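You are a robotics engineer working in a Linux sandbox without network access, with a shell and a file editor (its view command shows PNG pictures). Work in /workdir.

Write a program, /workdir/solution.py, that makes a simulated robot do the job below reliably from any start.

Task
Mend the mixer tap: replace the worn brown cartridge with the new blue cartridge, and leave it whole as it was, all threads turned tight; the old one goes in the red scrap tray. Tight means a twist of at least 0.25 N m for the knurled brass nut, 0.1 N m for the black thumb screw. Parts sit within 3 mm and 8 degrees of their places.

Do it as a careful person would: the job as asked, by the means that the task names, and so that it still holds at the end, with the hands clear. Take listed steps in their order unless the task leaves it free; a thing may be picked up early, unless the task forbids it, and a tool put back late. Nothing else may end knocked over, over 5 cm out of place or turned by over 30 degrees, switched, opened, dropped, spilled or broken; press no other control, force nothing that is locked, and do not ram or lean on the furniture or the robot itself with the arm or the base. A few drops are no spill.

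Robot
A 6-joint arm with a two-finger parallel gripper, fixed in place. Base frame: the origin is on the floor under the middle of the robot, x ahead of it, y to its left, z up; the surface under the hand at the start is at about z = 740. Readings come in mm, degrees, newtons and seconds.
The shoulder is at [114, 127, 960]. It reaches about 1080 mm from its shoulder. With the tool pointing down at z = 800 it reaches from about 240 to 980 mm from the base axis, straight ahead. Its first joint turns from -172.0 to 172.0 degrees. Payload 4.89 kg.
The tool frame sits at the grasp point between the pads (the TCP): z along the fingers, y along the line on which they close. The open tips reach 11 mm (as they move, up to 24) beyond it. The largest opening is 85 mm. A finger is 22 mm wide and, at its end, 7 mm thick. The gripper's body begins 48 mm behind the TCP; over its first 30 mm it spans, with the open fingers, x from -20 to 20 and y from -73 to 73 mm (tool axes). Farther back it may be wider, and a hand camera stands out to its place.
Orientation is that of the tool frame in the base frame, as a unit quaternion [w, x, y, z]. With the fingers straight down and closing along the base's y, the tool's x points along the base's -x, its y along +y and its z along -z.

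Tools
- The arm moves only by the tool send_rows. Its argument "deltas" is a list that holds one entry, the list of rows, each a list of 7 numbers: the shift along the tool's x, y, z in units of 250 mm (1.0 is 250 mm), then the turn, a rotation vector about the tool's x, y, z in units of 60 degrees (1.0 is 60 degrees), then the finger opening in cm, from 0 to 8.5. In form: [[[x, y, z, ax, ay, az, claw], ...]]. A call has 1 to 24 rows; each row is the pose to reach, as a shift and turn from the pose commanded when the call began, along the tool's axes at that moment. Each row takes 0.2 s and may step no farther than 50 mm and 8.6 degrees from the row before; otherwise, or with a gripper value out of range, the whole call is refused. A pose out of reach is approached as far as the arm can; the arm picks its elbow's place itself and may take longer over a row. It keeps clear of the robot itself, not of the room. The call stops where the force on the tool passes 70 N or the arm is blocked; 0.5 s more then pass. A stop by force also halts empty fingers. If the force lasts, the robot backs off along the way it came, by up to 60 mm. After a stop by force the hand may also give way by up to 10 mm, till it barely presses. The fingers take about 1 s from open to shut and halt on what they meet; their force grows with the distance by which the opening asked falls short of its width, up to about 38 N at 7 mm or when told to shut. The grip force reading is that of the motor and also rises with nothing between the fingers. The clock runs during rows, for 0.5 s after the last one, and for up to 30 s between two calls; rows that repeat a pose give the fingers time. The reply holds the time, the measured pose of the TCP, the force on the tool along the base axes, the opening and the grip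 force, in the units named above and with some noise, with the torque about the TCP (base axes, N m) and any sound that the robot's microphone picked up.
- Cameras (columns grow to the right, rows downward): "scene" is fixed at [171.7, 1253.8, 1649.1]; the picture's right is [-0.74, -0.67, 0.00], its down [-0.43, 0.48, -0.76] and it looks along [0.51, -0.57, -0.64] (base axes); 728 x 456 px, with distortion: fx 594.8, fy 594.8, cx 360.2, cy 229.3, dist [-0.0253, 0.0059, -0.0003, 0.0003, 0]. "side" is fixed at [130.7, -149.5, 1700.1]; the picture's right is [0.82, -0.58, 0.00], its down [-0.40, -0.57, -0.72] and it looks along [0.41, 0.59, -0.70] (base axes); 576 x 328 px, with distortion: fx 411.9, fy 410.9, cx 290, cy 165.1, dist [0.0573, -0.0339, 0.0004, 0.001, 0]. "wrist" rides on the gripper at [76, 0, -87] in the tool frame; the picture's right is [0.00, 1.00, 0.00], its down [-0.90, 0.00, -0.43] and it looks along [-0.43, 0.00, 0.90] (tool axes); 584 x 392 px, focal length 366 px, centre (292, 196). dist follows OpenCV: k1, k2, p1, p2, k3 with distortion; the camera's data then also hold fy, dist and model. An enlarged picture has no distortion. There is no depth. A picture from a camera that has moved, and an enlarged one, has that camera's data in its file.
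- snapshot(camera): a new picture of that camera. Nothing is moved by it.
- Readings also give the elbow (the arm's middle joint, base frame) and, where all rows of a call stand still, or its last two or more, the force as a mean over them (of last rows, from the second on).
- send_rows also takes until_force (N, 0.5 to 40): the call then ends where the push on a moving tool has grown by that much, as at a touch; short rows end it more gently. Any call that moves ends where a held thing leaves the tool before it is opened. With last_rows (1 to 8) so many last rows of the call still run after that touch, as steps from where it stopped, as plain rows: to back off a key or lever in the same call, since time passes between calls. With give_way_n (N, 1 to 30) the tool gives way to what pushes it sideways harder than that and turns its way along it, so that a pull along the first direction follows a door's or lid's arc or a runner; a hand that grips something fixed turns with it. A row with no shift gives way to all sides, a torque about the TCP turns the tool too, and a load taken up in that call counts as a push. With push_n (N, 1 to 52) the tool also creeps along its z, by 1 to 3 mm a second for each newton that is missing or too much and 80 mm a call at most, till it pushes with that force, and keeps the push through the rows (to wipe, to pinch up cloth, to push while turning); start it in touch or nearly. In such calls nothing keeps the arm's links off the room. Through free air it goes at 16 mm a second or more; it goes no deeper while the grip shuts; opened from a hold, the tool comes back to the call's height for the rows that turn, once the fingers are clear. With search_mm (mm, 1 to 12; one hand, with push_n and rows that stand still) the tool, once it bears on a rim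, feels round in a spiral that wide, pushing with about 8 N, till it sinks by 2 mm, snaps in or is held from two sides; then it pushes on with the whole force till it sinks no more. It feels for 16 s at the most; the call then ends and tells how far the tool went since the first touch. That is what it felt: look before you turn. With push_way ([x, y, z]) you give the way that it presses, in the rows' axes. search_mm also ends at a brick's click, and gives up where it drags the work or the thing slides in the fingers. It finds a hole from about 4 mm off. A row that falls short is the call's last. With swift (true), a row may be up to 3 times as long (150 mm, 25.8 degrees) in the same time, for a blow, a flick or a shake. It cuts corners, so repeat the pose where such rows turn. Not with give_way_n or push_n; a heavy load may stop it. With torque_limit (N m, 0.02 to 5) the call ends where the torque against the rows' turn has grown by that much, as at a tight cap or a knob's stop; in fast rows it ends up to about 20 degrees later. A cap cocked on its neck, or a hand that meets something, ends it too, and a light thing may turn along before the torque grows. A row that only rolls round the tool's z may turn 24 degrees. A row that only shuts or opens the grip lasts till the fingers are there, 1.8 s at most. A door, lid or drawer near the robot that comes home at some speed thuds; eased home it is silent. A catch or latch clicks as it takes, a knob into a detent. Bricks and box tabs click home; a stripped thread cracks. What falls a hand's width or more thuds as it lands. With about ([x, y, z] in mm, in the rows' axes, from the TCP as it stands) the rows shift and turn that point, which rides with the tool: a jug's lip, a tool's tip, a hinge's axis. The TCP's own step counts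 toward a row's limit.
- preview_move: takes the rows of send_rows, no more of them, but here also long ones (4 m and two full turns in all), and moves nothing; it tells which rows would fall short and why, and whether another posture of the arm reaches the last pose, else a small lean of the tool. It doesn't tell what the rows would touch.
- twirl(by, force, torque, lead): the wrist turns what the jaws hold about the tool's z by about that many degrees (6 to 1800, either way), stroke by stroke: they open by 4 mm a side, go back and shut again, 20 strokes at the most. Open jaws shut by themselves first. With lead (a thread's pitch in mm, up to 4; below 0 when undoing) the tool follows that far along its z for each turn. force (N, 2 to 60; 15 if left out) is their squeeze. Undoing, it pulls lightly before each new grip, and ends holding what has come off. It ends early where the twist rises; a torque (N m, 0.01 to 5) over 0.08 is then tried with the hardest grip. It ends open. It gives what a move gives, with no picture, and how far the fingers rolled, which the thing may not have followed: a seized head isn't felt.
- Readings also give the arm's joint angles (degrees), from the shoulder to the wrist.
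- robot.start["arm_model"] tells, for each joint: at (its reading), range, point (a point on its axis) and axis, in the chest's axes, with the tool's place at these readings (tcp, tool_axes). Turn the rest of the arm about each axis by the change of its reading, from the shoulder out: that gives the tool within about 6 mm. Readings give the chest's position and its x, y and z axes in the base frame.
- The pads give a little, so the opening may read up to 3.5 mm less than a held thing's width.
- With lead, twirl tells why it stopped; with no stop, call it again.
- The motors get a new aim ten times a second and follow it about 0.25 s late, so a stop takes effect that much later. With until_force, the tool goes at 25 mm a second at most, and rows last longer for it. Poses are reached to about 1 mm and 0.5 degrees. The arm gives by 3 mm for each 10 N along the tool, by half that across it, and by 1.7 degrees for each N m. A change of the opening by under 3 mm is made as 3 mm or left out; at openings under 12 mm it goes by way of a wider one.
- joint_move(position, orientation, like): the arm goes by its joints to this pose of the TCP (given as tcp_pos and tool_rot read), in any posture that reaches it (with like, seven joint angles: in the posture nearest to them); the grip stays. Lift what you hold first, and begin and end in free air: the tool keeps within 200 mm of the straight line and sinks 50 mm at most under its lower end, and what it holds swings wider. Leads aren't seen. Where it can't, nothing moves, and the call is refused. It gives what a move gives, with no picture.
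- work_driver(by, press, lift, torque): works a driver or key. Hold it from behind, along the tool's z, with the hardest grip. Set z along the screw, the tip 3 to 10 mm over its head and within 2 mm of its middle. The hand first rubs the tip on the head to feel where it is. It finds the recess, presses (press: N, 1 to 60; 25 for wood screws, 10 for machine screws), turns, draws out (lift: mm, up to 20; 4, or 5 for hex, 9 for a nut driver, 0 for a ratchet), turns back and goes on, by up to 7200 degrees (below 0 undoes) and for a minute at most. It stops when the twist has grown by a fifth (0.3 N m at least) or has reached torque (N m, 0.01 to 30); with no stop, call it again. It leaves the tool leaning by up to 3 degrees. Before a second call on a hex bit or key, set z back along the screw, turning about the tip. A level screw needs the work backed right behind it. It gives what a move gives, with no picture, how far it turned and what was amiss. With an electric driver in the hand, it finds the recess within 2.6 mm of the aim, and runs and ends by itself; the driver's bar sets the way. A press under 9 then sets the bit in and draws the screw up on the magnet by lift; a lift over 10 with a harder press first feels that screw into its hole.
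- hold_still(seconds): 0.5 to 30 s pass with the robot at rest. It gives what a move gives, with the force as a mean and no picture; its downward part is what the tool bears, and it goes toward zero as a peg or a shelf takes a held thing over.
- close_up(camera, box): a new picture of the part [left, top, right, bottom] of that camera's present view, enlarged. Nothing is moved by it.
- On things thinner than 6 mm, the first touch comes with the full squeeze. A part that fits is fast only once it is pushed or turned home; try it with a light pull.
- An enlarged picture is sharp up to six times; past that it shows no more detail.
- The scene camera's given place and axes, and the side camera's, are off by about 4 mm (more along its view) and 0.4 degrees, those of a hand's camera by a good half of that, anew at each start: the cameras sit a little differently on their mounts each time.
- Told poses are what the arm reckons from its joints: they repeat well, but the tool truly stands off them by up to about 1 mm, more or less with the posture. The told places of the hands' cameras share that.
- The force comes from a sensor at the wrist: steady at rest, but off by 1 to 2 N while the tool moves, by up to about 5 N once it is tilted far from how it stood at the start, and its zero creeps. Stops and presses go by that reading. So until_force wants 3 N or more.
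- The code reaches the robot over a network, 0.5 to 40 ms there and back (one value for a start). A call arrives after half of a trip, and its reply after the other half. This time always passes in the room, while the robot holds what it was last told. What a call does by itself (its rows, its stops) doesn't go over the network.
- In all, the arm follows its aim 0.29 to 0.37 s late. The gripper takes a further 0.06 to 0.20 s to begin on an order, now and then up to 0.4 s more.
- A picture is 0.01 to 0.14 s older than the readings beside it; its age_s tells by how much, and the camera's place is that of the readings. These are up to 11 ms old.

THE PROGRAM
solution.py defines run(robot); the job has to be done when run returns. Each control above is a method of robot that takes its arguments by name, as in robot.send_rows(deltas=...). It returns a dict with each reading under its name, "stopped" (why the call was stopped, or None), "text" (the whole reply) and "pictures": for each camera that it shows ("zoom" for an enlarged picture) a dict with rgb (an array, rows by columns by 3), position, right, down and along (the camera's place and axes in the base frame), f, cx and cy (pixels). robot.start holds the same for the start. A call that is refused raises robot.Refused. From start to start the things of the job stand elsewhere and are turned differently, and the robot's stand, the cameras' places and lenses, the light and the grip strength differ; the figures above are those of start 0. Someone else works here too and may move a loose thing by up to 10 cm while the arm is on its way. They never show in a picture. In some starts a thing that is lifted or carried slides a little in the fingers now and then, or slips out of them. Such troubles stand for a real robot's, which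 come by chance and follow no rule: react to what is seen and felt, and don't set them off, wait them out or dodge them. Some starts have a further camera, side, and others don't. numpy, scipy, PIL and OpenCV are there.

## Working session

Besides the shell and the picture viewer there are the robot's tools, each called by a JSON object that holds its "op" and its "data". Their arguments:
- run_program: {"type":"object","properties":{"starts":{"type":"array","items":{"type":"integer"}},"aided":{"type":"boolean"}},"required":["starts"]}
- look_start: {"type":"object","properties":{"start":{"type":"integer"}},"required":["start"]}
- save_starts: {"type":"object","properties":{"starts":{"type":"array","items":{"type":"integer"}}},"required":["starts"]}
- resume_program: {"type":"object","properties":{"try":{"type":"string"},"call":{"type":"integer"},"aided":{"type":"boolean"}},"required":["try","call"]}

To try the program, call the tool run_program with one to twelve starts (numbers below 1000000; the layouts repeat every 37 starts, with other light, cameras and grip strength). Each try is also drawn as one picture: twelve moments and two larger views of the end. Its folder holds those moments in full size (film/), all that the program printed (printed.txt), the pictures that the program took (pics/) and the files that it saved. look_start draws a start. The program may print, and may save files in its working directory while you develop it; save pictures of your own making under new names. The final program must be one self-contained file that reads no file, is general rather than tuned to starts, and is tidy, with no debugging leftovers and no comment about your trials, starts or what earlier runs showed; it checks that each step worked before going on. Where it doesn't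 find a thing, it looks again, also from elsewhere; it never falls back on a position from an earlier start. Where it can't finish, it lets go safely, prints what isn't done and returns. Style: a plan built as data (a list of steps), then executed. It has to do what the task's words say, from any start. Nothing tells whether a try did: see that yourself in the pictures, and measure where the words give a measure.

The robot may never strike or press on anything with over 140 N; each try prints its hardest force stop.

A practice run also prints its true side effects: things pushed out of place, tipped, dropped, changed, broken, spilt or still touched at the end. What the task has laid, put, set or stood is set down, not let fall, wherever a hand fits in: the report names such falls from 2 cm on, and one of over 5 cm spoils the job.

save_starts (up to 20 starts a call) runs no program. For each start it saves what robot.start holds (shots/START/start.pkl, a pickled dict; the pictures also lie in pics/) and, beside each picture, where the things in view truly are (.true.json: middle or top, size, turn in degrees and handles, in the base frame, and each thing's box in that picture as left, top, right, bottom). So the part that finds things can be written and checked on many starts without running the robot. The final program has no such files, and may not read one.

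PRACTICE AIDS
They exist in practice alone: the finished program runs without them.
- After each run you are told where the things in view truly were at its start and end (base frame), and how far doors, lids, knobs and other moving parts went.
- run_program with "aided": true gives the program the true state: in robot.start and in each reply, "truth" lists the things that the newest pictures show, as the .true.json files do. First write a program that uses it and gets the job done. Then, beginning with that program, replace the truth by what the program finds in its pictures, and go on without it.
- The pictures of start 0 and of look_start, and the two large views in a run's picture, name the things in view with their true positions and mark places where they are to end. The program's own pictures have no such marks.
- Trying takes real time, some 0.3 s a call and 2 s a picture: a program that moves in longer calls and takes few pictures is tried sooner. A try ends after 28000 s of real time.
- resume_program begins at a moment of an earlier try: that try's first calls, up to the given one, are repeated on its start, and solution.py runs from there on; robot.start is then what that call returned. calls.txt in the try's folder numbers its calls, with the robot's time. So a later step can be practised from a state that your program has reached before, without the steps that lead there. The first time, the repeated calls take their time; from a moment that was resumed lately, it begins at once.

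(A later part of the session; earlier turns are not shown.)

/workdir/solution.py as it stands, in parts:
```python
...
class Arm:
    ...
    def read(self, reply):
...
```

{"op": "run_program", "data": {"starts": [124,125,126,127,128,129,130,131,132,133,134,135]}}

```text
start 124: the program ran to its end; ended at 576 s after 429 calls; force stops 0; side effects: none; picture: runs/041_start124/film.png
truly, at the start (base frame, mm): mixer tap middle [779.0, 426.0, 794.0], turned -75.0 degrees; blue cartridge middle [900.0, 293.0, 778.0], turned 134.0 degrees; tap lever middle [773.0, 424.0, 879.0], turned -75.0 degrees; chrome cover middle [808.0, 434.0, 845.0], turned -75.0 degrees; black thumb screw middle [808.0, 434.0, 884.0], turned -75.0 degrees; scrap top [795.0, 181.0, 753.0], turned 21.0 degrees
truly, at the end (base frame, mm): mixer tap middle [780.0, 426.0, 794.0], turned -75.0 degrees; blue cartridge middle [808.0, 433.0, 850.0], turned -74.0 degrees; tap lever middle [774.0, 423.0, 879.0], turned -74.0 degrees; chrome cover middle [809.0, 434.0, 845.0], turned -75.0 degrees; black thumb screw middle [809.0, 434.0, 884.0], turned 133.0 degrees; worn brown cartridge middle [797.0, 184.0, 782.0], turned 180.0 degrees; scrap top [796.0, 181.0, 753.0], turned 21.0 degrees; green work board middle [837.0, 403.0, 754.0], turned -92.0 degrees; red scrap tray middle [796.0, 181.0, 760.0], turned 21.0 degrees
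The tap is mended.

start 125: the program ran to its end; ended at 550 s after 402 calls; force stops 0; side effects: none; picture: runs/041_start125/film.png
truly, at the start (base frame, mm): mixer tap middle [706.0, 354.0, 794.0], turned -40.0 degrees; blue cartridge middle [807.0, 206.0, 778.0], turned -110.0 degrees; tap lever middle [702.0, 349.0, 879.0], turned -40.0 degrees; chrome cover middle [725.0, 377.0, 845.0], turned -40.0 degrees; black thumb screw middle [725.0, 377.0, 884.0], turned -40.0 degrees; scrap top [672.0, 63.0, 753.0], turned 98.0 degrees
truly, at the end (base frame, mm): mixer tap middle [706.0, 355.0, 794.0], turned -40.0 degrees; blue cartridge middle [725.0, 377.0, 850.0], turned -39.0 degrees; tap lever middle [703.0, 350.0, 879.0], turned -39.0 degrees; chrome cover middle [725.0, 378.0, 845.0], turned -40.0 degrees; black thumb screw middle [725.0, 378.0, 884.0], turned 172.0 degrees; worn brown cartridge middle [672.0, 63.0, 782.0], turned 0.0 degrees; scrap top [672.0, 63.0, 753.0], turned 98.0 degrees; green work board middle [731.0, 298.0, 754.0], turned -87.0 degrees; red scrap tray middle [672.0, 63.0, 760.0], turned 98.0 degrees
The tap is mended.

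start 126: the program ran to its end; ended at 542 s after 407 calls; force stops 0; side effects: none; picture: runs/041_start126/film.png
truly, at the start (base frame, mm): mixer tap middle [791.0, 217.0, 794.0], turned -76.0 degrees; blue cartridge middle [798.0, 107.0, 778.0], turned 76.0 degrees; tap lever middle [785.0, 216.0, 879.0], turned -76.0 degrees; chrome cover middle [820.0, 225.0, 845.0], turned -76.0 degrees; black thumb screw middle [820.0, 225.0, 884.0], turned -76.0 degrees; scrap top [784.0, 5.0, 753.0], turned -83.0 degrees
truly, at the end (base frame, mm): mixer tap middle [791.0, 218.0, 794.0], turned -76.0 degrees; blue cartridge middle [819.0, 226.0, 850.0], turned -76.0 degrees; tap lever middle [785.0, 218.0, 879.0], turned -76.0 degrees; chrome cover middle [820.0, 226.0, 845.0], turned -75.0 degrees; black thumb screw middle [820.0, 226.0, 884.0], turned 127.0 degrees; worn brown cartridge middle [787.0, 6.0, 782.0], turned 0.0 degrees; scrap top [784.0, 6.0, 753.0], turned -83.0 degrees; green work board middle [797.0, 255.0, 754.0], turned -83.0 degrees; red scrap tray middle [784.0, 6.0, 760.0], turned -83.0 degrees
The tap is mended.

start 127: the program ran to its end; ended at 560 s after 413 calls; force stops 0; side effects: none; picture: runs/041_start127/film.png
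truly, at the start (base frame, mm): mixer tap middle [718.0, 352.0, 794.0], turned -103.0 degrees; blue cartridge middle [777.0, 199.0, 778.0], turned 68.0 degrees; tap lever middle [712.0, 353.0, 879.0], turned -103.0 degrees; chrome cover middle [747.0, 345.0, 845.0], turned -103.0 degrees; black thumb screw middle [747.0, 345.0, 884.0], turned -103.0 degrees; scrap top [723.0, 61.0, 753.0], turned -90.0 degrees
truly, at the end (base frame, mm): mixer tap middle [718.0, 353.0, 794.0], turned -103.0 degrees; blue cartridge middle [746.0, 346.0, 850.0], turned -104.0 degrees; tap lever middle [712.0, 355.0, 879.0], turned -104.0 degrees; chrome cover middle [747.0, 346.0, 845.0], turned -103.0 degrees; black thumb screw middle [747.0, 346.0, 884.0], turned 108.0 degrees; worn brown cartridge middle [723.0, 63.0, 782.0], turned 180.0 degrees; scrap top [723.0, 61.0, 753.0], turned -90.0 degrees; green work board middle [769.0, 306.0, 754.0], turned -90.0 degrees; red scrap tray middle [723.0, 61.0, 760.0], turned -90.0 degrees
The tap is mended.

start 128: the program ran to its end; ended at 540 s after 414 calls; force stops 0; side effects: none; picture: runs/041_start128/film.png
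truly, at the start (base frame, mm): mixer tap middle [695.0, 381.0, 794.0], turned -93.0 degrees; blue cartridge middle [746.0, 178.0, 778.0], turned -171.0 degrees; tap lever middle [689.0, 381.0, 879.0], turned -93.0 degrees; chrome cover middle [725.0, 379.0, 845.0], turned -93.0 degrees; black thumb screw middle [725.0, 379.0, 884.0], turned -93.0 degrees; scrap top [658.0, 87.0, 753.0], turned -86.0 degrees
truly, at the end (base frame, mm): mixer tap middle [696.0, 381.0, 794.0], turned -93.0 degrees; blue cartridge middle [724.0, 379.0, 850.0], turned -93.0 degrees; tap lever middle [689.0, 381.0, 879.0], turned -93.0 degrees; chrome cover middle [726.0, 379.0, 845.0], turned -93.0 degrees; black thumb screw middle [726.0, 379.0, 884.0], turned 112.0 degrees; worn brown cartridge middle [658.0, 89.0, 782.0], turned -178.0 degrees; scrap top [658.0, 87.0, 753.0], turned -86.0 degrees; green work board middle [687.0, 334.0, 754.0], turned -86.0 degrees; red scrap tray middle [658.0, 87.0, 760.0], turned -86.0 degrees
The tap is mended.

start 129: the program ran to its end; ended at 517 s after 400 calls; force stops 0; side effects: none; picture: runs/041_start129/film.png
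truly, at the start (base frame, mm): mixer tap middle [693.0, 419.0, 794.0], turned -53.0 degrees; blue cartridge middle [698.0, 284.0, 778.0], turned -69.0 degrees; tap lever middle [688.0, 415.0, 879.0], turned -53.0 degrees; chrome cover middle [717.0, 437.0, 845.0], turned -53.0 degrees; black thumb screw middle [717.0, 437.0, 884.0], turned -53.0 degrees; scrap top [709.0, 175.0, 753.0], turned -14.0 degrees
truly, at the end (base frame, mm): mixer tap middle [693.0, 419.0, 794.0], turned -53.0 degrees; blue cartridge middle [716.0, 436.0, 850.0], turned -54.0 degrees; tap lever middle [688.0, 415.0, 879.0], turned -54.0 degrees; chrome cover middle [717.0, 437.0, 845.0], turned -54.0 degrees; black thumb screw middle [717.0, 437.0, 884.0], turned 156.0 degrees; worn brown cartridge middle [709.0, 174.0, 782.0], turned -1.0 degrees; scrap top [709.0, 175.0, 753.0], turned -14.0 degrees; green work board middle [711.0, 401.0, 754.0], turned -89.0 degrees; red scrap tray middle [709.0, 175.0, 760.0], turned -14.0 degrees
The tap is mended.

start 130: the program ran to its end; ended at 618 s after 454 calls; force stops 0; side effects: none; picture: runs/041_start130/film.png
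truly, at the start (base frame, mm): mixer tap middle [761.0, 279.0, 794.0], turned -64.0 degrees; blue cartridge middle [739.0, 133.0, 778.0], turned -106.0 degrees; tap lever middle [756.0, 277.0, 879.0], turned -64.0 degrees; chrome cover middle [788.0, 293.0, 845.0], turned -64.0 degrees; black thumb screw middle [788.0, 293.0, 884.0], turned -64.0 degrees; scrap top [748.0, 45.0, 753.0], turned -84.0 degrees; green work board middle [765.0, 294.0, 754.0], turned -84.0 degrees
truly, at the end (base frame, mm): mixer tap middle [762.0, 280.0, 794.0], turned -64.0 degrees; blue cartridge middle [788.0, 292.0, 850.0], turned -63.0 degrees; tap lever middle [757.0, 277.0, 879.0], turned -63.0 degrees; chrome cover middle [789.0, 293.0, 845.0], turned -62.0 degrees; black thumb screw middle [789.0, 293.0, 884.0], turned 147.0 degrees; worn brown cartridge middle [750.0, 44.0, 782.0], turned 0.0 degrees; scrap top [748.0, 46.0, 753.0], turned -84.0 degrees; green work board middle [766.0, 294.0, 754.0], turned -84.0 degrees; red scrap tray middle [748.0, 46.0, 760.0], turned -84.0 degrees
Could not take off the nut: the arm was stopped in row 4: the held thing left the tool; the commanded pose is now the measured one.
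The tap is mended.

start 131: the program ran to its end; ended at 537 s after 415 calls; force stops 0; side effects: none; picture: runs/041_start131/film.png
truly, at the start (base frame, mm): mixer tap middle [804.0, 418.0, 794.0], turned -87.0 degrees; blue cartridge middle [795.0, 271.0, 778.0], turned -63.0 degrees; tap lever middle [798.0, 418.0, 879.0], turned -87.0 degrees; chrome cover middle [834.0, 420.0, 845.0], turned -87.0 degrees; black thumb screw middle [834.0, 420.0, 884.0], turned -87.0 degrees; scrap top [777.0, 119.0, 753.0], turned 41.0 degrees; red scrap tray middle [777.0, 119.0, 760.0], turned 41.0 degrees
truly, at the end (base frame, mm): mixer tap middle [804.0, 419.0, 794.0], turned -87.0 degrees; blue cartridge middle [833.0, 421.0, 850.0], turned -87.0 degrees; tap lever middle [798.0, 418.0, 879.0], turned -87.0 degrees; chrome cover middle [834.0, 420.0, 845.0], turned -87.0 degrees; black thumb screw middle [834.0, 420.0, 884.0], turned 118.0 degrees; worn brown cartridge middle [777.0, 121.0, 782.0], turned 180.0 degrees; scrap top [777.0, 120.0, 753.0], turned 41.0 degrees; green work board middle [847.0, 348.0, 754.0], turned -90.0 degrees; red scrap tray middle [777.0, 120.0, 760.0], turned 41.0 degrees
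The tap is mended.

start 132: the program ran to its end; ended at 564 s after 425 calls; force stops 0; side effects: none; picture: runs/041_start132/film.png
truly, at the start (base frame, mm): mixer tap middle [778.0, 476.0, 794.0], turned -96.0 degrees; blue cartridge middle [854.0, 316.0, 778.0], turned 127.0 degrees; tap lever middle [772.0, 477.0, 879.0], turned -96.0 degrees; chrome cover middle [808.0, 473.0, 845.0], turned -96.0 degrees; black thumb screw middle [808.0, 473.0, 884.0], turned -96.0 degrees; scrap top [773.0, 149.0, 753.0], turned -159.0 degrees; red scrap tray middle [773.0, 149.0, 760.0], turned -159.0 degrees
truly, at the end (base frame, mm): mixer tap middle [779.0, 476.0, 794.0], turned -96.0 degrees; blue cartridge middle [808.0, 472.0, 850.0], turned -96.0 degrees; tap lever middle [773.0, 476.0, 879.0], turned -96.0 degrees; chrome cover middle [809.0, 472.0, 845.0], turned -96.0 degrees; black thumb screw middle [809.0, 472.0, 884.0], turned 111.0 degrees; worn brown cartridge middle [774.0, 150.0, 782.0], turned 180.0 degrees; scrap top [774.0, 149.0, 753.0], turned -159.0 degrees; green work board middle [825.0, 379.0, 754.0], turned -88.0 degrees; red scrap tray middle [774.0, 149.0, 760.0], turned -159.0 degrees
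The tap is mended.

start 133: the program ran to its end; ended at 588 s after 410 calls; force stops 0; side effects: none; picture: runs/041_start133/film.png
truly, at the start (base frame, mm): mixer tap middle [765.0, 404.0, 794.0], turned -127.0 degrees; blue cartridge middle [765.0, 222.0, 778.0], turned 93.0 degrees; tap lever middle [760.0, 408.0, 879.0], turned -127.0 degrees; chrome cover middle [789.0, 386.0, 845.0], turned -127.0 degrees; black thumb screw middle [789.0, 386.0, 884.0], turned -127.0 degrees; scrap top [738.0, 106.0, 753.0], turned 58.0 degrees
truly, at the end (base frame, mm): mixer tap middle [766.0, 406.0, 794.0], turned -127.0 degrees; blue cartridge middle [789.0, 389.0, 850.0], turned -128.0 degrees; tap lever middle [761.0, 411.0, 879.0], turned -129.0 degrees; chrome cover middle [790.0, 388.0, 845.0], turned -127.0 degrees; black thumb screw middle [790.0, 388.0, 884.0], turned 84.0 degrees; worn brown cartridge middle [738.0, 108.0, 782.0], turned 180.0 degrees; scrap top [738.0, 106.0, 753.0], turned 58.0 degrees; green work board middle [771.0, 344.0, 754.0], turned -83.0 degrees; red scrap tray middle [738.0, 106.0, 760.0], turned 58.0 degrees
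The tap is mended.

start 134: the program ran to its end; ended at 574 s after 424 calls; force stops 0; side effects: none; picture: runs/041_start134/film.png
truly, at the start (base frame, mm): mixer tap middle [624.0, 503.0, 794.0], turned -82.0 degrees; blue cartridge middle [731.0, 343.0, 778.0], turned -49.0 degrees; tap lever middle [618.0, 502.0, 879.0], turned -82.0 degrees; chrome cover middle [654.0, 507.0, 845.0], turned -82.0 degrees; black thumb screw middle [654.0, 507.0, 884.0], turned -82.0 degrees; scrap top [628.0, 196.0, 753.0], turned -30.0 degrees; red scrap tray middle [628.0, 196.0, 760.0], turned -30.0 degrees; green work board middle [680.0, 422.0, 754.0], turned -85.0 degrees
truly, at the end (base frame, mm): mixer tap middle [625.0, 503.0, 794.0], turned -82.0 degrees; blue cartridge middle [653.0, 507.0, 850.0], turned -81.0 degrees; tap lever middle [619.0, 502.0, 879.0], turned -81.0 degrees; chrome cover middle [655.0, 507.0, 845.0], turned -82.0 degrees; black thumb screw middle [655.0, 507.0, 884.0], turned 127.0 degrees; worn brown cartridge middle [633.0, 196.0, 782.0], turned 179.0 degrees; scrap top [628.0, 196.0, 753.0], turned -30.0 degrees; green work board middle [680.0, 422.0, 754.0], turned -85.0 degrees; red scrap tray middle [628.0, 196.0, 760.0], turned -30.0 degrees
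Could not screw the nut on tight: the nut is no longer as it was seen.
The tap is mended.

start 135: the program ran to its end; ended at 554 s after 412 calls; force stops 0; side effects: none; picture: runs/041_start135/film.png
truly, at the start (base frame, mm): mixer tap middle [672.0, 402.0, 794.0], turned -104.0 degrees; blue cartridge middle [694.0, 229.0, 778.0], turned -8.0 degrees; tap lever middle [667.0, 403.0, 879.0], turned -104.0 degrees; chrome cover middle [702.0, 394.0, 845.0], turned -104.0 degrees; black thumb screw middle [702.0, 394.0, 884.0], turned -104.0 degrees; scrap top [675.0, 71.0, 753.0], turned -91.0 degrees
truly, at the end (base frame, mm): mixer tap middle [673.0, 402.0, 794.0], turned -104.0 degrees; blue cartridge middle [701.0, 394.0, 850.0], turned -107.0 degrees; tap lever middle [668.0, 405.0, 879.0], turned -107.0 degrees; chrome cover middle [702.0, 394.0, 845.0], turned -103.0 degrees; black thumb screw middle [702.0, 394.0, 884.0], turned 105.0 degrees; worn brown cartridge middle [676.0, 72.0, 782.0], turned 180.0 degrees; scrap top [675.0, 71.0, 753.0], turned -91.0 degrees; green work board middle [724.0, 315.0, 754.0], turned -91.0 degrees; red scrap tray middle [675.0, 71.0, 760.0], turned -91.0 degrees
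The tap is mended.
```

```bash
cd /workdir && md5sum solution.py final_v11.py && wc -l solution.py && grep -n -i -E "open\(|pickle|truth|imwrite|np\.save|debug|start [0-9]|run [0-9]|TODO" solution.py | head -20; python -c "import ast;ast.parse(open('solution.py').read());print('syntax ok')"
```

```text
a2e57f084e9584977398a09e698041ef  solution.py
a2e57f084e9584977398a09e698041ef  final_v11.py
1831 solution.py
syntax ok
```

{"op": "run_program", "data": {"starts": [136,137,138,139,140,141,142,143,144,145,146,147], "aided": false}}

```text
start 136: the program ran to its end; ended at 589 s after 417 calls; force stops 0; side effects: none; picture: runs/042_start136/film.png
truly, at the start (base frame, mm): mixer tap middle [703.0, 503.0, 794.0], turned -105.0 degrees; blue cartridge middle [763.0, 350.0, 778.0], turned -96.0 degrees; tap lever middle [697.0, 505.0, 879.0], turned -105.0 degrees; chrome cover middle [732.0, 495.0, 845.0], turned -105.0 degrees; black thumb screw middle [732.0, 495.0, 884.0], turned -105.0 degrees; scrap top [707.0, 242.0, 753.0], turned -90.0 degrees
truly, at the end (base frame, mm): mixer tap middle [703.0, 503.0, 794.0], turned -105.0 degrees; blue cartridge middle [731.0, 496.0, 850.0], turned -105.0 degrees; tap lever middle [697.0, 505.0, 879.0], turned -105.0 degrees; chrome cover middle [733.0, 495.0, 845.0], turned -105.0 degrees; black thumb screw middle [733.0, 495.0, 884.0], turned 102.0 degrees; worn brown cartridge middle [708.0, 244.0, 782.0], turned -180.0 degrees; scrap top [707.0, 242.0, 753.0], turned -90.0 degrees; green work board middle [753.0, 486.0, 754.0], turned -90.0 degrees; red scrap tray middle [707.0, 242.0, 760.0], turned -90.0 degrees
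The tap is mended.

start 137: the program ran to its end; ended at 588 s after 428 calls; force stops 0; side effects: none; picture: runs/042_start137/film.png
truly, at the start (base frame, mm): mixer tap middle [756.0, 424.0, 794.0], turned -77.0 degrees; blue cartridge middle [825.0, 305.0, 778.0], turned 170.0 degrees; tap lever middle [750.0, 422.0, 879.0], turned -77.0 degrees; chrome cover middle [786.0, 430.0, 845.0], turned -77.0 degrees; black thumb screw middle [786.0, 430.0, 884.0], turned -77.0 degrees; scrap top [733.0, 165.0, 753.0], turned -14.0 degrees
truly, at the end (base frame, mm): mixer tap middle [756.0, 424.0, 794.0], turned -77.0 degrees; blue cartridge middle [783.0, 431.0, 850.0], turned -77.0 degrees; tap lever middle [749.0, 422.0, 879.0], turned -77.0 degrees; chrome cover middle [785.0, 431.0, 845.0], turned -77.0 degrees; black thumb screw middle [785.0, 431.0, 884.0], turned 128.0 degrees; worn brown cartridge middle [733.0, 167.0, 782.0], turned -178.0 degrees; scrap top [732.0, 165.0, 753.0], turned -14.0 degrees; green work board middle [771.0, 389.0, 754.0], turned -91.0 degrees; red scrap tray middle [732.0, 165.0, 760.0], turned -14.0 degrees
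Could not screw the nut on tight: the nut is no longer as it was seen.
The tap is mended.

start 138: the program ran to its end; ended at 585 s after 425 calls; force stops 0; side effects: none; picture: runs/042_start138/film.png
truly, at the start (base frame, mm): mixer tap middle [722.0, 519.0, 794.0], turned -78.0 degrees; blue cartridge middle [776.0, 394.0, 778.0], turned 30.0 degrees; tap lever middle [716.0, 518.0, 879.0], turned -78.0 degrees; chrome cover middle [752.0, 525.0, 845.0], turned -78.0 degrees; black thumb screw middle [752.0, 525.0, 884.0], turned -78.0 degrees; scrap top [720.0, 203.0, 753.0], turned -92.0 degrees
truly, at the end (base frame, mm): mixer tap middle [723.0, 519.0, 794.0], turned -78.0 degrees; blue cartridge middle [751.0, 525.0, 850.0], turned -78.0 degrees; tap lever middle [716.0, 518.0, 879.0], turned -78.0 degrees; chrome cover middle [752.0, 525.0, 845.0], turned -78.0 degrees; black thumb screw middle [752.0, 525.0, 884.0], turned 128.0 degrees; worn brown cartridge middle [722.0, 205.0, 782.0], turned -180.0 degrees; scrap top [720.0, 204.0, 753.0], turned -92.0 degrees; green work board middle [775.0, 447.0, 754.0], turned -92.0 degrees; red scrap tray middle [720.0, 204.0, 760.0], turned -92.0 degrees
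The tap is mended.

start 139: the program ran to its end; ended at 571 s after 413 calls; force stops 0; side effects: none; picture: runs/042_start139/film.png
truly, at the start (base frame, mm): mixer tap middle [684.0, 288.0, 794.0], turned -85.0 degrees; blue cartridge middle [749.0, 416.0, 778.0], turned 69.0 degrees; tap lever middle [678.0, 288.0, 879.0], turned -85.0 degrees; chrome cover middle [714.0, 291.0, 845.0], turned -85.0 degrees; black thumb screw middle [714.0, 291.0, 884.0], turned -85.0 degrees; scrap top [690.0, 78.0, 753.0], turned -87.0 degrees; green work board middle [721.0, 325.0, 754.0], turned -87.0 degrees; red scrap tray middle [690.0, 78.0, 760.0], turned -87.0 degrees
truly, at the end (base frame, mm): mixer tap middle [684.0, 288.0, 794.0], turned -85.0 degrees; blue cartridge middle [713.0, 291.0, 850.0], turned -85.0 degrees; tap lever middle [678.0, 288.0, 879.0], turned -85.0 degrees; chrome cover middle [714.0, 291.0, 845.0], turned -85.0 degrees; black thumb screw middle [714.0, 291.0, 884.0], turned 128.0 degrees; worn brown cartridge middle [691.0, 80.0, 782.0], turned -180.0 degrees; scrap top [690.0, 79.0, 753.0], turned -87.0 degrees; green work board middle [721.0, 326.0, 754.0], turned -87.0 degrees; red scrap tray middle [690.0, 79.0, 760.0], turned -87.0 degrees
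The tap is mended.

start 140: the program ran to its end; ended at 703 s after 518 calls; force stops 0; side effects: none; picture: runs/042_start140/film.png
truly, at the start (base frame, mm): mixer tap middle [804.0, 381.0, 794.0], turned -119.0 degrees; blue cartridge middle [790.0, 185.0, 778.0], turned -88.0 degrees; tap lever middle [799.0, 384.0, 879.0], turned -119.0 degrees; chrome cover middle [831.0, 366.0, 845.0], turned -119.0 degrees; black thumb screw middle [831.0, 366.0, 884.0], turned -119.0 degrees; scrap top [799.0, 107.0, 753.0], turned -88.0 degrees
truly, at the end (base frame, mm): mixer tap middle [805.0, 381.0, 794.0], turned -119.0 degrees; blue cartridge middle [830.0, 367.0, 850.0], turned -121.0 degrees; tap lever middle [800.0, 385.0, 879.0], turned -121.0 degrees; chrome cover middle [831.0, 366.0, 845.0], turned -119.0 degrees; black thumb screw middle [831.0, 366.0, 884.0], turned 83.0 degrees; worn brown cartridge middle [801.0, 109.0, 782.0], turned -179.0 degrees; scrap top [799.0, 107.0, 753.0], turned -88.0 degrees; green work board middle [836.0, 353.0, 754.0], turned -88.0 degrees; red scrap tray middle [799.0, 107.0, 760.0], turned -88.0 degrees
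Could not screw the nut on tight: the arm was stopped in row 7: the held thing left the tool; the commanded pose is now the measured one.
The tap is mended.

start 141: the program ran to its end; ended at 556 s after 411 calls; force stops 0; side effects: none; picture: runs/042_start141/film.png
truly, at the start (base frame, mm): mixer tap middle [714.0, 381.0, 794.0], turned -87.0 degrees; blue cartridge middle [854.0, 370.0, 778.0], turned 115.0 degrees; tap lever middle [708.0, 381.0, 879.0], turned -87.0 degrees; chrome cover middle [744.0, 383.0, 845.0], turned -87.0 degrees; black thumb screw middle [744.0, 383.0, 884.0], turned -87.0 degrees; scrap top [751.0, 84.0, 753.0], turned -87.0 degrees
truly, at the end (base frame, mm): mixer tap middle [714.0, 380.0, 794.0], turned -87.0 degrees; blue cartridge middle [743.0, 382.0, 850.0], turned -86.0 degrees; tap lever middle [708.0, 379.0, 879.0], turned -86.0 degrees; chrome cover middle [744.0, 382.0, 845.0], turned -87.0 degrees; black thumb screw middle [744.0, 382.0, 884.0], turned 121.0 degrees; worn brown cartridge middle [750.0, 86.0, 782.0], turned 180.0 degrees; scrap top [751.0, 84.0, 753.0], turned -87.0 degrees; green work board middle [784.0, 331.0, 754.0], turned -87.0 degrees; red scrap tray middle [751.0, 84.0, 760.0], turned -87.0 degrees
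The tap is mended.

start 142: the program ran to its end; ended at 533 s after 409 calls; force stops 0; side effects: none; picture: runs/042_start142/film.png
truly, at the start (base frame, mm): mixer tap middle [823.0, 395.0, 794.0], turned -63.0 degrees; blue cartridge middle [862.0, 179.0, 778.0], turned -77.0 degrees; tap lever middle [818.0, 392.0, 879.0], turned -63.0 degrees; chrome cover middle [850.0, 409.0, 845.0], turned -63.0 degrees; black thumb screw middle [850.0, 409.0, 884.0], turned -63.0 degrees; scrap top [819.0, 98.0, 753.0], turned -89.0 degrees
truly, at the end (base frame, mm): mixer tap middle [823.0, 394.0, 794.0], turned -63.0 degrees; blue cartridge middle [848.0, 407.0, 850.0], turned -63.0 degrees; tap lever middle [817.0, 391.0, 879.0], turned -63.0 degrees; chrome cover middle [850.0, 408.0, 845.0], turned -63.0 degrees; black thumb screw middle [850.0, 408.0, 884.0], turned 141.0 degrees; worn brown cartridge middle [822.0, 96.0, 782.0], turned -1.0 degrees; scrap top [819.0, 98.0, 753.0], turned -89.0 degrees; green work board middle [860.0, 343.0, 754.0], turned -89.0 degrees; red scrap tray middle [819.0, 98.0, 760.0], turned -89.0 degrees
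The tap is mended.

start 143: the program ran to its end; ended at 562 s after 427 calls; force stops 0; side effects: none; picture: runs/042_start143/film.png
truly, at the start (base frame, mm): mixer tap middle [826.0, 392.0, 794.0], turned -85.0 degrees; blue cartridge middle [965.0, 332.0, 778.0], turned 135.0 degrees; tap lever middle [820.0, 391.0, 879.0], turned -85.0 degrees; chrome cover middle [856.0, 394.0, 845.0], turned -85.0 degrees; black thumb screw middle [856.0, 394.0, 884.0], turned -85.0 degrees; scrap top [829.0, 100.0, 753.0], turned -89.0 degrees
truly, at the end (base frame, mm): mixer tap middle [826.0, 391.0, 794.0], turned -86.0 degrees; blue cartridge middle [854.0, 394.0, 850.0], turned -86.0 degrees; tap lever middle [819.0, 391.0, 879.0], turned -86.0 degrees; chrome cover middle [856.0, 394.0, 845.0], turned -85.0 degrees; black thumb screw middle [856.0, 394.0, 884.0], turned 125.0 degrees; worn brown cartridge middle [829.0, 101.0, 782.0], turned 179.0 degrees; scrap top [829.0, 100.0, 753.0], turned -89.0 degrees; green work board middle [870.0, 346.0, 754.0], turned -89.0 degrees; red scrap tray middle [829.0, 100.0, 760.0], turned -89.0 degrees
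The tap is mended.

start 144: the program ran to its end; ended at 734 s after 524 calls; force stops 0; side effects: none; picture: runs/042_start144/film.png
truly, at the start (base frame, mm): mixer tap middle [791.0, 369.0, 794.0], turned -91.0 degrees; blue cartridge middle [758.0, 255.0, 778.0], turned -89.0 degrees; tap lever middle [784.0, 369.0, 879.0], turned -91.0 degrees; chrome cover middle [821.0, 368.0, 845.0], turned -91.0 degrees; black thumb screw middle [821.0, 368.0, 884.0], turned -91.0 degrees; scrap top [761.0, 156.0, 753.0], turned 58.0 degrees
truly, at the end (base frame, mm): mixer tap middle [790.0, 370.0, 794.0], turned -91.0 degrees; blue cartridge middle [819.0, 369.0, 850.0], turned -91.0 degrees; tap lever middle [784.0, 370.0, 879.0], turned -92.0 degrees; chrome cover middle [821.0, 369.0, 845.0], turned -91.0 degrees; black thumb screw middle [821.0, 369.0, 884.0], turned 99.0 degrees; worn brown cartridge middle [765.0, 155.0, 782.0], turned 180.0 degrees; scrap top [760.0, 156.0, 753.0], turned 58.0 degrees; green work board middle [802.0, 391.0, 754.0], turned -89.0 degrees; red scrap tray middle [760.0, 156.0, 760.0], turned 58.0 degrees
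Could not put on the lever: the arm was stopped in row 4: the held thing left the tool; the commanded pose is now the measured one.
The tap is mended.

start 145: the program ran to its end; ended at 529 s after 415 calls; force stops 0; side effects: none; picture: runs/042_start145/film.png
truly, at the start (base frame, mm): mixer tap middle [710.0, 407.0, 794.0], turned -70.0 degrees; blue cartridge middle [743.0, 175.0, 778.0], turned -24.0 degrees; tap lever middle [704.0, 405.0, 879.0], turned -70.0 degrees; chrome cover middle [739.0, 418.0, 845.0], turned -70.0 degrees; black thumb screw middle [739.0, 418.0, 884.0], turned -70.0 degrees; scrap top [701.0, 86.0, 753.0], turned -90.0 degrees; red scrap tray middle [701.0, 86.0, 760.0], turned -90.0 degrees
truly, at the end (base frame, mm): mixer tap middle [710.0, 408.0, 794.0], turned -70.0 degrees; blue cartridge middle [737.0, 418.0, 850.0], turned -70.0 degrees; tap lever middle [704.0, 406.0, 879.0], turned -70.0 degrees; chrome cover middle [739.0, 418.0, 845.0], turned -69.0 degrees; black thumb screw middle [739.0, 418.0, 884.0], turned 137.0 degrees; worn brown cartridge middle [700.0, 88.0, 782.0], turned 180.0 degrees; scrap top [701.0, 87.0, 753.0], turned -90.0 degrees; green work board middle [747.0, 332.0, 754.0], turned -90.0 degrees; red scrap tray middle [701.0, 87.0, 760.0], turned -90.0 degrees
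The tap is mended.

start 146: the program ran to its end; ended at 560 s after 418 calls; force stops 0; side effects: none; picture: runs/042_start146/film.png
truly, at the start (base frame, mm): mixer tap middle [751.0, 439.0, 794.0], turned -63.0 degrees; blue cartridge middle [752.0, 313.0, 778.0], turned -157.0 degrees; tap lever middle [745.0, 436.0, 879.0], turned -63.0 degrees; chrome cover middle [778.0, 453.0, 845.0], turned -63.0 degrees; black thumb screw middle [778.0, 453.0, 884.0], turned -63.0 degrees; scrap top [747.0, 168.0, 753.0], turned -77.0 degrees
truly, at the end (base frame, mm): mixer tap middle [751.0, 439.0, 794.0], turned -63.0 degrees; blue cartridge middle [777.0, 452.0, 850.0], turned -63.0 degrees; tap lever middle [745.0, 436.0, 879.0], turned -63.0 degrees; chrome cover middle [778.0, 453.0, 845.0], turned -63.0 degrees; black thumb screw middle [778.0, 453.0, 884.0], turned 146.0 degrees; worn brown cartridge middle [748.0, 167.0, 782.0], turned 1.0 degrees; scrap top [747.0, 168.0, 753.0], turned -77.0 degrees; green work board middle [734.0, 416.0, 754.0], turned -77.0 degrees; red scrap tray middle [747.0, 168.0, 760.0], turned -77.0 degrees
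The tap is mended.

start 147: the program ran to its end; ended at 573 s after 416 calls; force stops 0; side effects: none; picture: runs/042_start147/film.png
truly, at the start (base frame, mm): mixer tap middle [686.0, 502.0, 794.0], turned -97.0 degrees; blue cartridge middle [795.0, 370.0, 778.0], turned 0.0 degrees; tap lever middle [680.0, 502.0, 879.0], turned -97.0 degrees; chrome cover middle [716.0, 498.0, 845.0], turned -97.0 degrees; black thumb screw middle [716.0, 498.0, 884.0], turned -97.0 degrees; scrap top [667.0, 322.0, 753.0], turned 28.0 degrees; red scrap tray middle [667.0, 322.0, 760.0], turned 28.0 degrees
truly, at the end (base frame, mm): mixer tap middle [687.0, 502.0, 794.0], turned -97.0 degrees; blue cartridge middle [715.0, 499.0, 850.0], turned -97.0 degrees; tap lever middle [680.0, 503.0, 879.0], turned -97.0 degrees; chrome cover middle [717.0, 499.0, 845.0], turned -97.0 degrees; black thumb screw middle [717.0, 499.0, 884.0], turned 110.0 degrees; worn brown cartridge middle [667.0, 325.0, 782.0], turned -150.0 degrees; scrap top [667.0, 323.0, 753.0], turned 28.0 degrees; red scrap tray middle [667.0, 323.0, 760.0], turned 28.0 degrees; green work board middle [750.0, 425.0, 754.0], turned -90.0 degrees
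The tap is mended.
```

View /workdir/runs/042_start144/film.png

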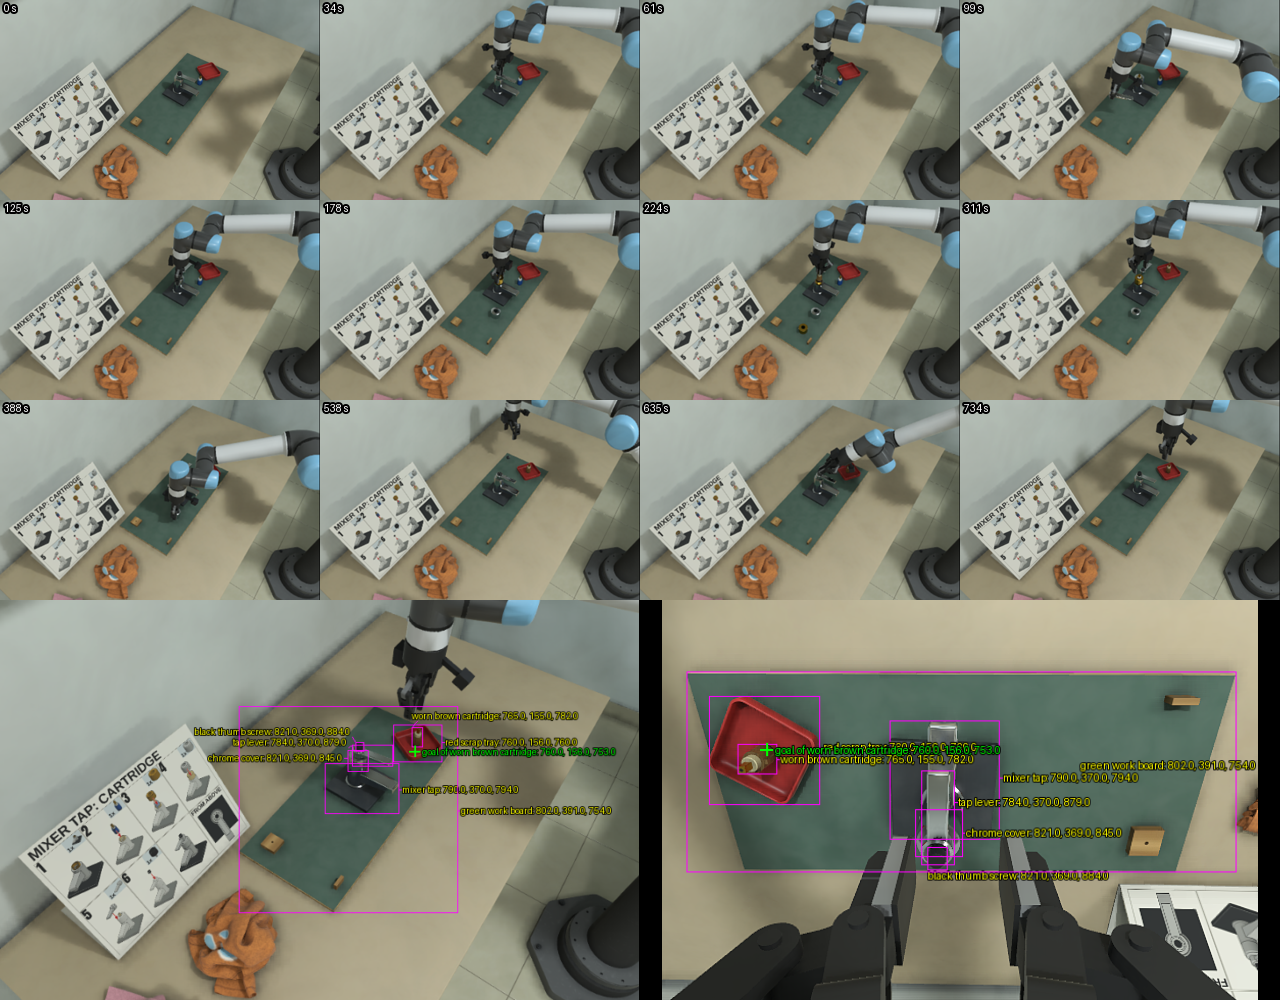

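View /workdir/runs/042_start140/film.png

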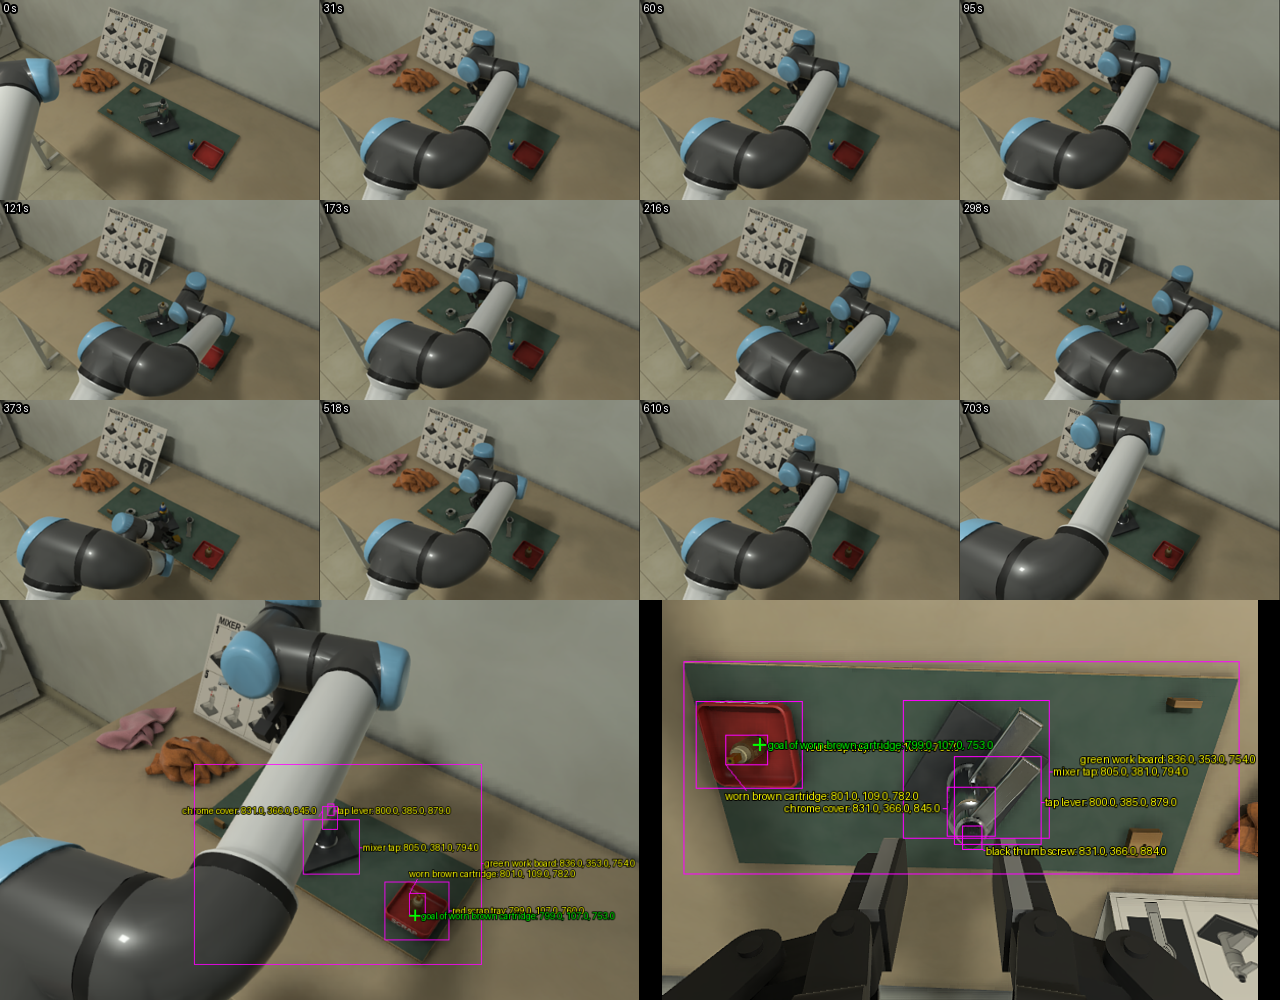

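```bash
cd /workdir && for s in 137 140 144; do echo "== $s"; cat runs/042_start$s/printed.txt | tail -8; ls runs/042_start$s | head; done; echo; for d in runs/041_start1*; do echo "$d: $(grep -v -i '^truly' $d/printed.txt | tr '\n' '|' | cut -c1-260)"; done
```

```text
== 137
Could not screw the nut on tight: the nut is no longer as it was seen.
The tap is mended.
calls.txt
film
film.png
pics
printed.txt
solution.py
== 140
Could not screw the nut on tight: the arm was stopped in row 7: the held thing left the tool; the commanded pose is now the measured one.
The tap is mended.
calls.txt
film
film.png
pics
printed.txt
solution.py
== 144
Could not put on the lever: the arm was stopped in row 4: the held thing left the tool; the commanded pose is now the measured one.
The tap is mended.
calls.txt
film
film.png
pics
printed.txt
solution.py

runs/041_start124: The tap is mended.|
runs/041_start125: The tap is mended.|
runs/041_start126: The tap is mended.|
runs/041_start127: The tap is mended.|
runs/041_start128: The tap is mended.|
runs/041_start129: The tap is mended.|
runs/041_start130: Could not take off the nut: the arm was stopped in row 4: the held thing left the tool; the commanded pose is now the measured one.|The tap is mended.|
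runs/041_start131: The tap is mended.|
runs/041_start132: The tap is mended.|
runs/041_start133: The tap is mended.|
runs/041_start134: Could not screw the nut on tight: the nut is no longer as it was seen.|The tap is mended.|
runs/041_start135: The tap is mended.|
```

```bash
cd /workdir && ls; echo; grep -l -i "probe" *.py src*/*.py dev*/*.py 2>/dev/null; echo; cat mk.sh; echo; head -5 runs/042_start144/calls.txt; tail -40 runs/042_start144/calls.txt | cut -c1-200
```

```text
cal.pkl
cal0.pkl
cmp.py
dev.py
devlog.py
e.py
e2.py
e3.py
e4.py
e5.py
e6.py
ed1.py
ed2.py
ed3.py
ed4.py
ed5.py
ed6.py
ed7.py
ed8.py
final_v10.py
final_v11.py
inject.py
inject2.py
inject3.py
lg.sh
lib0.py
m.py
mk.sh
mont.py
off.py
pics
rp.py
runs
screwset.pkl
shots
sol_019.py
solution.py
src
src_v1
src_v10
src_v11
src_v2
src_v3
src_v4
src_v5
src_v6
src_v7
src_v8
src_v9
src_v9pre
start0
sub.py
t1.py
t10.py
t11.py
t12.py
t13.py
t14.py
t15.py
t16.py
t17.py
t18.py
t19.py
t2.py
t20.py
t21.py
t22.py
t23.py
t24.py
t25.py
t3.py
t4.py
t5.py
t6.py
t7.py
t8.py
t9.py
tab.py
tl.sh
tr.sh
undef.py
v

inject.py

#!/bin/bash
cd /workdir; cat src/p[1-9].py > solution.py
[ "$1" = final ] || cat devlog.py $1 >> solution.py
python3 -c "import ast;ast.parse(open('solution.py').read())"

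1 0.9 s snapshot
2 0.9 s snapshot
3 4.4 s send_rows
4 4.5 s snapshot
5 9.2 s send_rows
485 684.8 s send_rows
486 686.0 s send_rows
487 686.8 s send_rows
488 688.8 s send_rows
489 694.2 s send_rows
490 697.4 s send_rows
491 698.9 s send_rows
492 702.4 s send_rows
493 703.4 s send_rows
494 704.6 s send_rows
495 705.4 s send_rows
496 711.8 s send_rows
497 712.6 s send_rows
498 713.4 s send_rows
499 714.2 s send_rows
500 715.0 s send_rows
501 715.9 s send_rows
502 716.7 s send_rows
503 717.5 s send_rows
504 718.3 s send_rows
505 719.1 s send_rows
506 719.9 s send_rows
507 720.7 s send_rows
508 721.6 s send_rows
509 722.4 s send_rows
510 723.4 s send_rows
511 724.6 s send_rows
512 725.8 s send_rows
513 726.9 s send_rows
514 726.9 s snapshot
515 727.1 s close_up
516 727.3 s close_up
517 729.6 s send_rows
518 729.7 s snapshot
519 729.8 s close_up
520 730.9 s send_rows
521 731.0 s snapshot
522 731.1 s close_up
523 733.8 s send_rows
524 733.8 s snapshot
```

```bash
cd /workdir && grep -n -E "^def |^class |^    def " solution.py | head -200
```

```text
19:class Trouble(Exception):
24:class Missing(Trouble):
31:def shift(x=0.0, y=0.0, z=0.0):
37:def turn(x=0.0, y=0.0, z=0.0):
43:def standing(xy, z, heading=0.0):
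47:def pointing_down(xy, z, heading):
52:def at_height(pose, z):
56:def about(point, rotation):
60:def turned_in_place(pose, rotation):
64:def turnings(pose, angles):
68:def rolled_towards(pose, direction):
74:def inverse(pose):
78:def apply(pose, points):
82:def rotation_of(pose):
86:def nudge(values):
90:def way_between(pose, target):
96:def heading_of(pose):
100:def tilt_of(pose):
105:def angle_between(pose, other):
109:def xy_of(pose):
113:def towards(heading):
117:def wrap(angle, period=360.0):
121:def norm(vector):
132:def finger_reach(gap):
137:class Arm:
140:    def __init__(self, robot):
156:    def read(self, reply):
167:    def wrist_joints(self, pose):
176:    def posture(self, pose):
182:    def can_reach(self, pose):
186:    def eased(self, pose):
195:    def with_wrist(self, pose, angle):
199:    def send(self, steps, **options):
214:    def line(self, target, step=45.0, rest=0, **options):
224:    def roll(self, angle, sink=0.0, step=24.0, **options):
230:    def go(self, target, **options):
244:    def trim(self, target, point=(0, 0, 0), within=0.5):
258:    def rise(self, height, **options):
261:    def feel_down(self, z, step=1.5, force=4.0):
265:    def feel_round(self, push):
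270:    def draw_along(self, way, push):
275:    def grip(self, opening):
279:    def rest(self):
282:    def tare(self):
286:    def load(self, push, most):
301:class Shape:
304:    def __init__(self, edges=(), frames=(), bounds=()):
309:    def __add__(self, other):
313:    def at(self, pose):
316:    def bulk(self):
319:    def local(self, points):
323:    def holds(self, points, margin=0.0):
329:    def hides(self, points, eye):
344:    def flanks(self, eye):
355:    def seen_from(self, eye, others):
361:def path(*corners, spacing=2.0):
370:def frame(x0, x1, half, z, spacing=2.0):
374:def ring(radius, z, gap=0.0):
380:def drum(radius, z0, z1, bore=-9.0):
384:def block(x0, x1, half, z0, z1):
388:def fingers(gap):
398:def hand_points(gap):
410:class View:
413:    def __init__(self, picture, others=Shape()):
423:    def project(self, points, camera=None):
437:    def scale(self, points):
441:    def shows(self, pixels, margin=2.0):
444:    def colours(self, points):
449:    def outline(self, shape, pose):
457:    def grain(self, blur):
464:    def edges_near(self, pixels, normals, window):
480:def sample(image, pixels):
484:def grid(centre, half, cell, z=0.0):
491:def cube(half, half_height, cell):
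497:def tint(colours):
503:def specks(mask):
510:def scan(shape, poses, views, offsets, cell, count=1):
532:def fit(shape, pose, views, freedom, mount=(0,) * 6, windows=(1.5, 0.8, 0.5)):
541:    def unpack(values):
546:    def misses(values):
551:    def costs(values):
576:def find_board(views):
624:class Hold:
633:def hold_at(centre, width, rank, cost=0.0, back=0.0, swing=0):
639:def working_holds(width, tips, *choices):
650:def drop_low_holds(part, goal):
656:def slanted_holds(centre, width, sides):
664:class Part:
692:def make_round(part, plain, radius, middle, can_invert=True):
703:def make_parts():
786:class Bench:
789:    def __init__(self, robot):
802:    def place_of(self, part):
807:    def seat_of(self, part):
811:    def note(part, holder, pose, fallen=False):
814:    def attach(self, part, holder, place):
819:    def forget(self, part):
824:    def lose(self, part):
829:    def root(self, part):
833:    def riders(self, holder):
836:    def held(self):
839:    def loose(self):
843:    def is_fitted(part):
847:    def body_of(part):
851:    def turns_of(part):
854:    def shape_of(self, part, without=None):
859:    def surroundings(self, part=None):
863:    def obstacles(self, part, sunk):
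868:    def in_the_way(self, part, tool):
875:    def floor_at(self, xy, part=None):
886:    def travel_z(self):
891:    def aloft(self, pose):
894:    def travel(self, target):
901:    def wide_view(self):
906:    def focus(self, part):
911:    def close_view(self, part, margin=40, target=None):
922:    def viewpoints(self, part, wrist, target=None):
938:    def overlook(self, x=0.0, y=0.0, swing=0.0):
950:    def matches(self, view, points, paint):
957:    def shows_ground(self, view, points):
962:    def in_sight(shape, pose, views, least):
967:    def has_paint(self, part, pose, view):
972:    def settle(self, part, pose, view, radius):
984:    def spot(self, part, rest, view, centre, half):
1008:    def identify(self, part, view, centre, half):
1014:    def guesses(self, part, shape, views, middle):
1034:    def is_resting(self, part, pose):
1040:    def triangulate(self, part, views, middle):
1055:    def review(self):
1069:    def measure(self, part):
1076:    def inspect(self, part):
1097:    def gauge(self, part, wrist):
1113:    def survey(self, part, middle, holder=None):
1133:    def seek_on_base(self, part):
1141:    def leads(self, part, view):
1152:    def seek_on_bench(self, part, *place):
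1164:    def seek(self, part):
1177:    def locate(self, part, wrist=0.0):
1197:    def calibrate(self):
1226:class Job(Bench):
1229:    def __init__(self, robot):
1241:    def can_work_at(self, tool):
1246:    def is_clear(self, part, tool, opening, margin):
1255:    def can_take(self, part, tool, width, play, margin):
1262:    def choose_hold(self, part, place, ranks):
1282:    def can_leave(self, part, goal, margin):
1288:    def surround(self, part, tool, opening, approach):
1313:    def approach(part, hold):
1318:    def has_grip(self):
1321:    def check_grip(self, part):
1325:    def check_hold(self, part):
1330:    def clasp(self, part, hold):
1335:    def lift(self, part):
1356:    def draw(self, part, tool, way):
1371:    def drag(self, part):
1394:    def take(self, part):
1409:    def fetch(self, part, goal_of):
1423:    def tool_for(self, part, goal):
1429:    def release(self, part, holder, pose):
1435:    def set_down(self, part, goal):
1451:    def swing_down(self, part, goal):
1465:    def poses_at(self, part, point, rest):
1471:    def bare_places(self):
1484:    def is_handy(self, part, place):
1489:    def parking_place(self, part):
1502:    def unload(self, part):
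1513:    def lay_aside(self, part):
1534:    def is_fast(self):
1542:    def over_thread(self, part):
1546:    def straddle(self, part, wrist):
1551:    def stroke(self, part, angle, **options):
1559:    def swing_back(self, part, wrist):
1565:    def undo(self, part):
1579:    def wind_up(self, part, zero):
1591:    def drive(self, part):
1606:    def tighten(self, part):
1617:    def is_seated(self, part):
1627:    def tap_goal(self, part):
1639:    def offer(self, part):
1668:    def tray_goal(self, part):
1678:    def is_scrapped(self, part):
1685:    def find_things(self):
1703:    def map_room(self, view):
1715:    def loosen(self, part):
1721:    def remove(self, part):
1732:    def scrap(self, part):
1740:    def confirm_scrapped(self, part):
1744:    def push_on(self, part):
1758:    def screw_on(self, part):
1771:    def recover(self):
1785:    def withdraw(self):
1792:    def perform(self, text, step, names=(), shaken=False):
1824:def run(robot):
```

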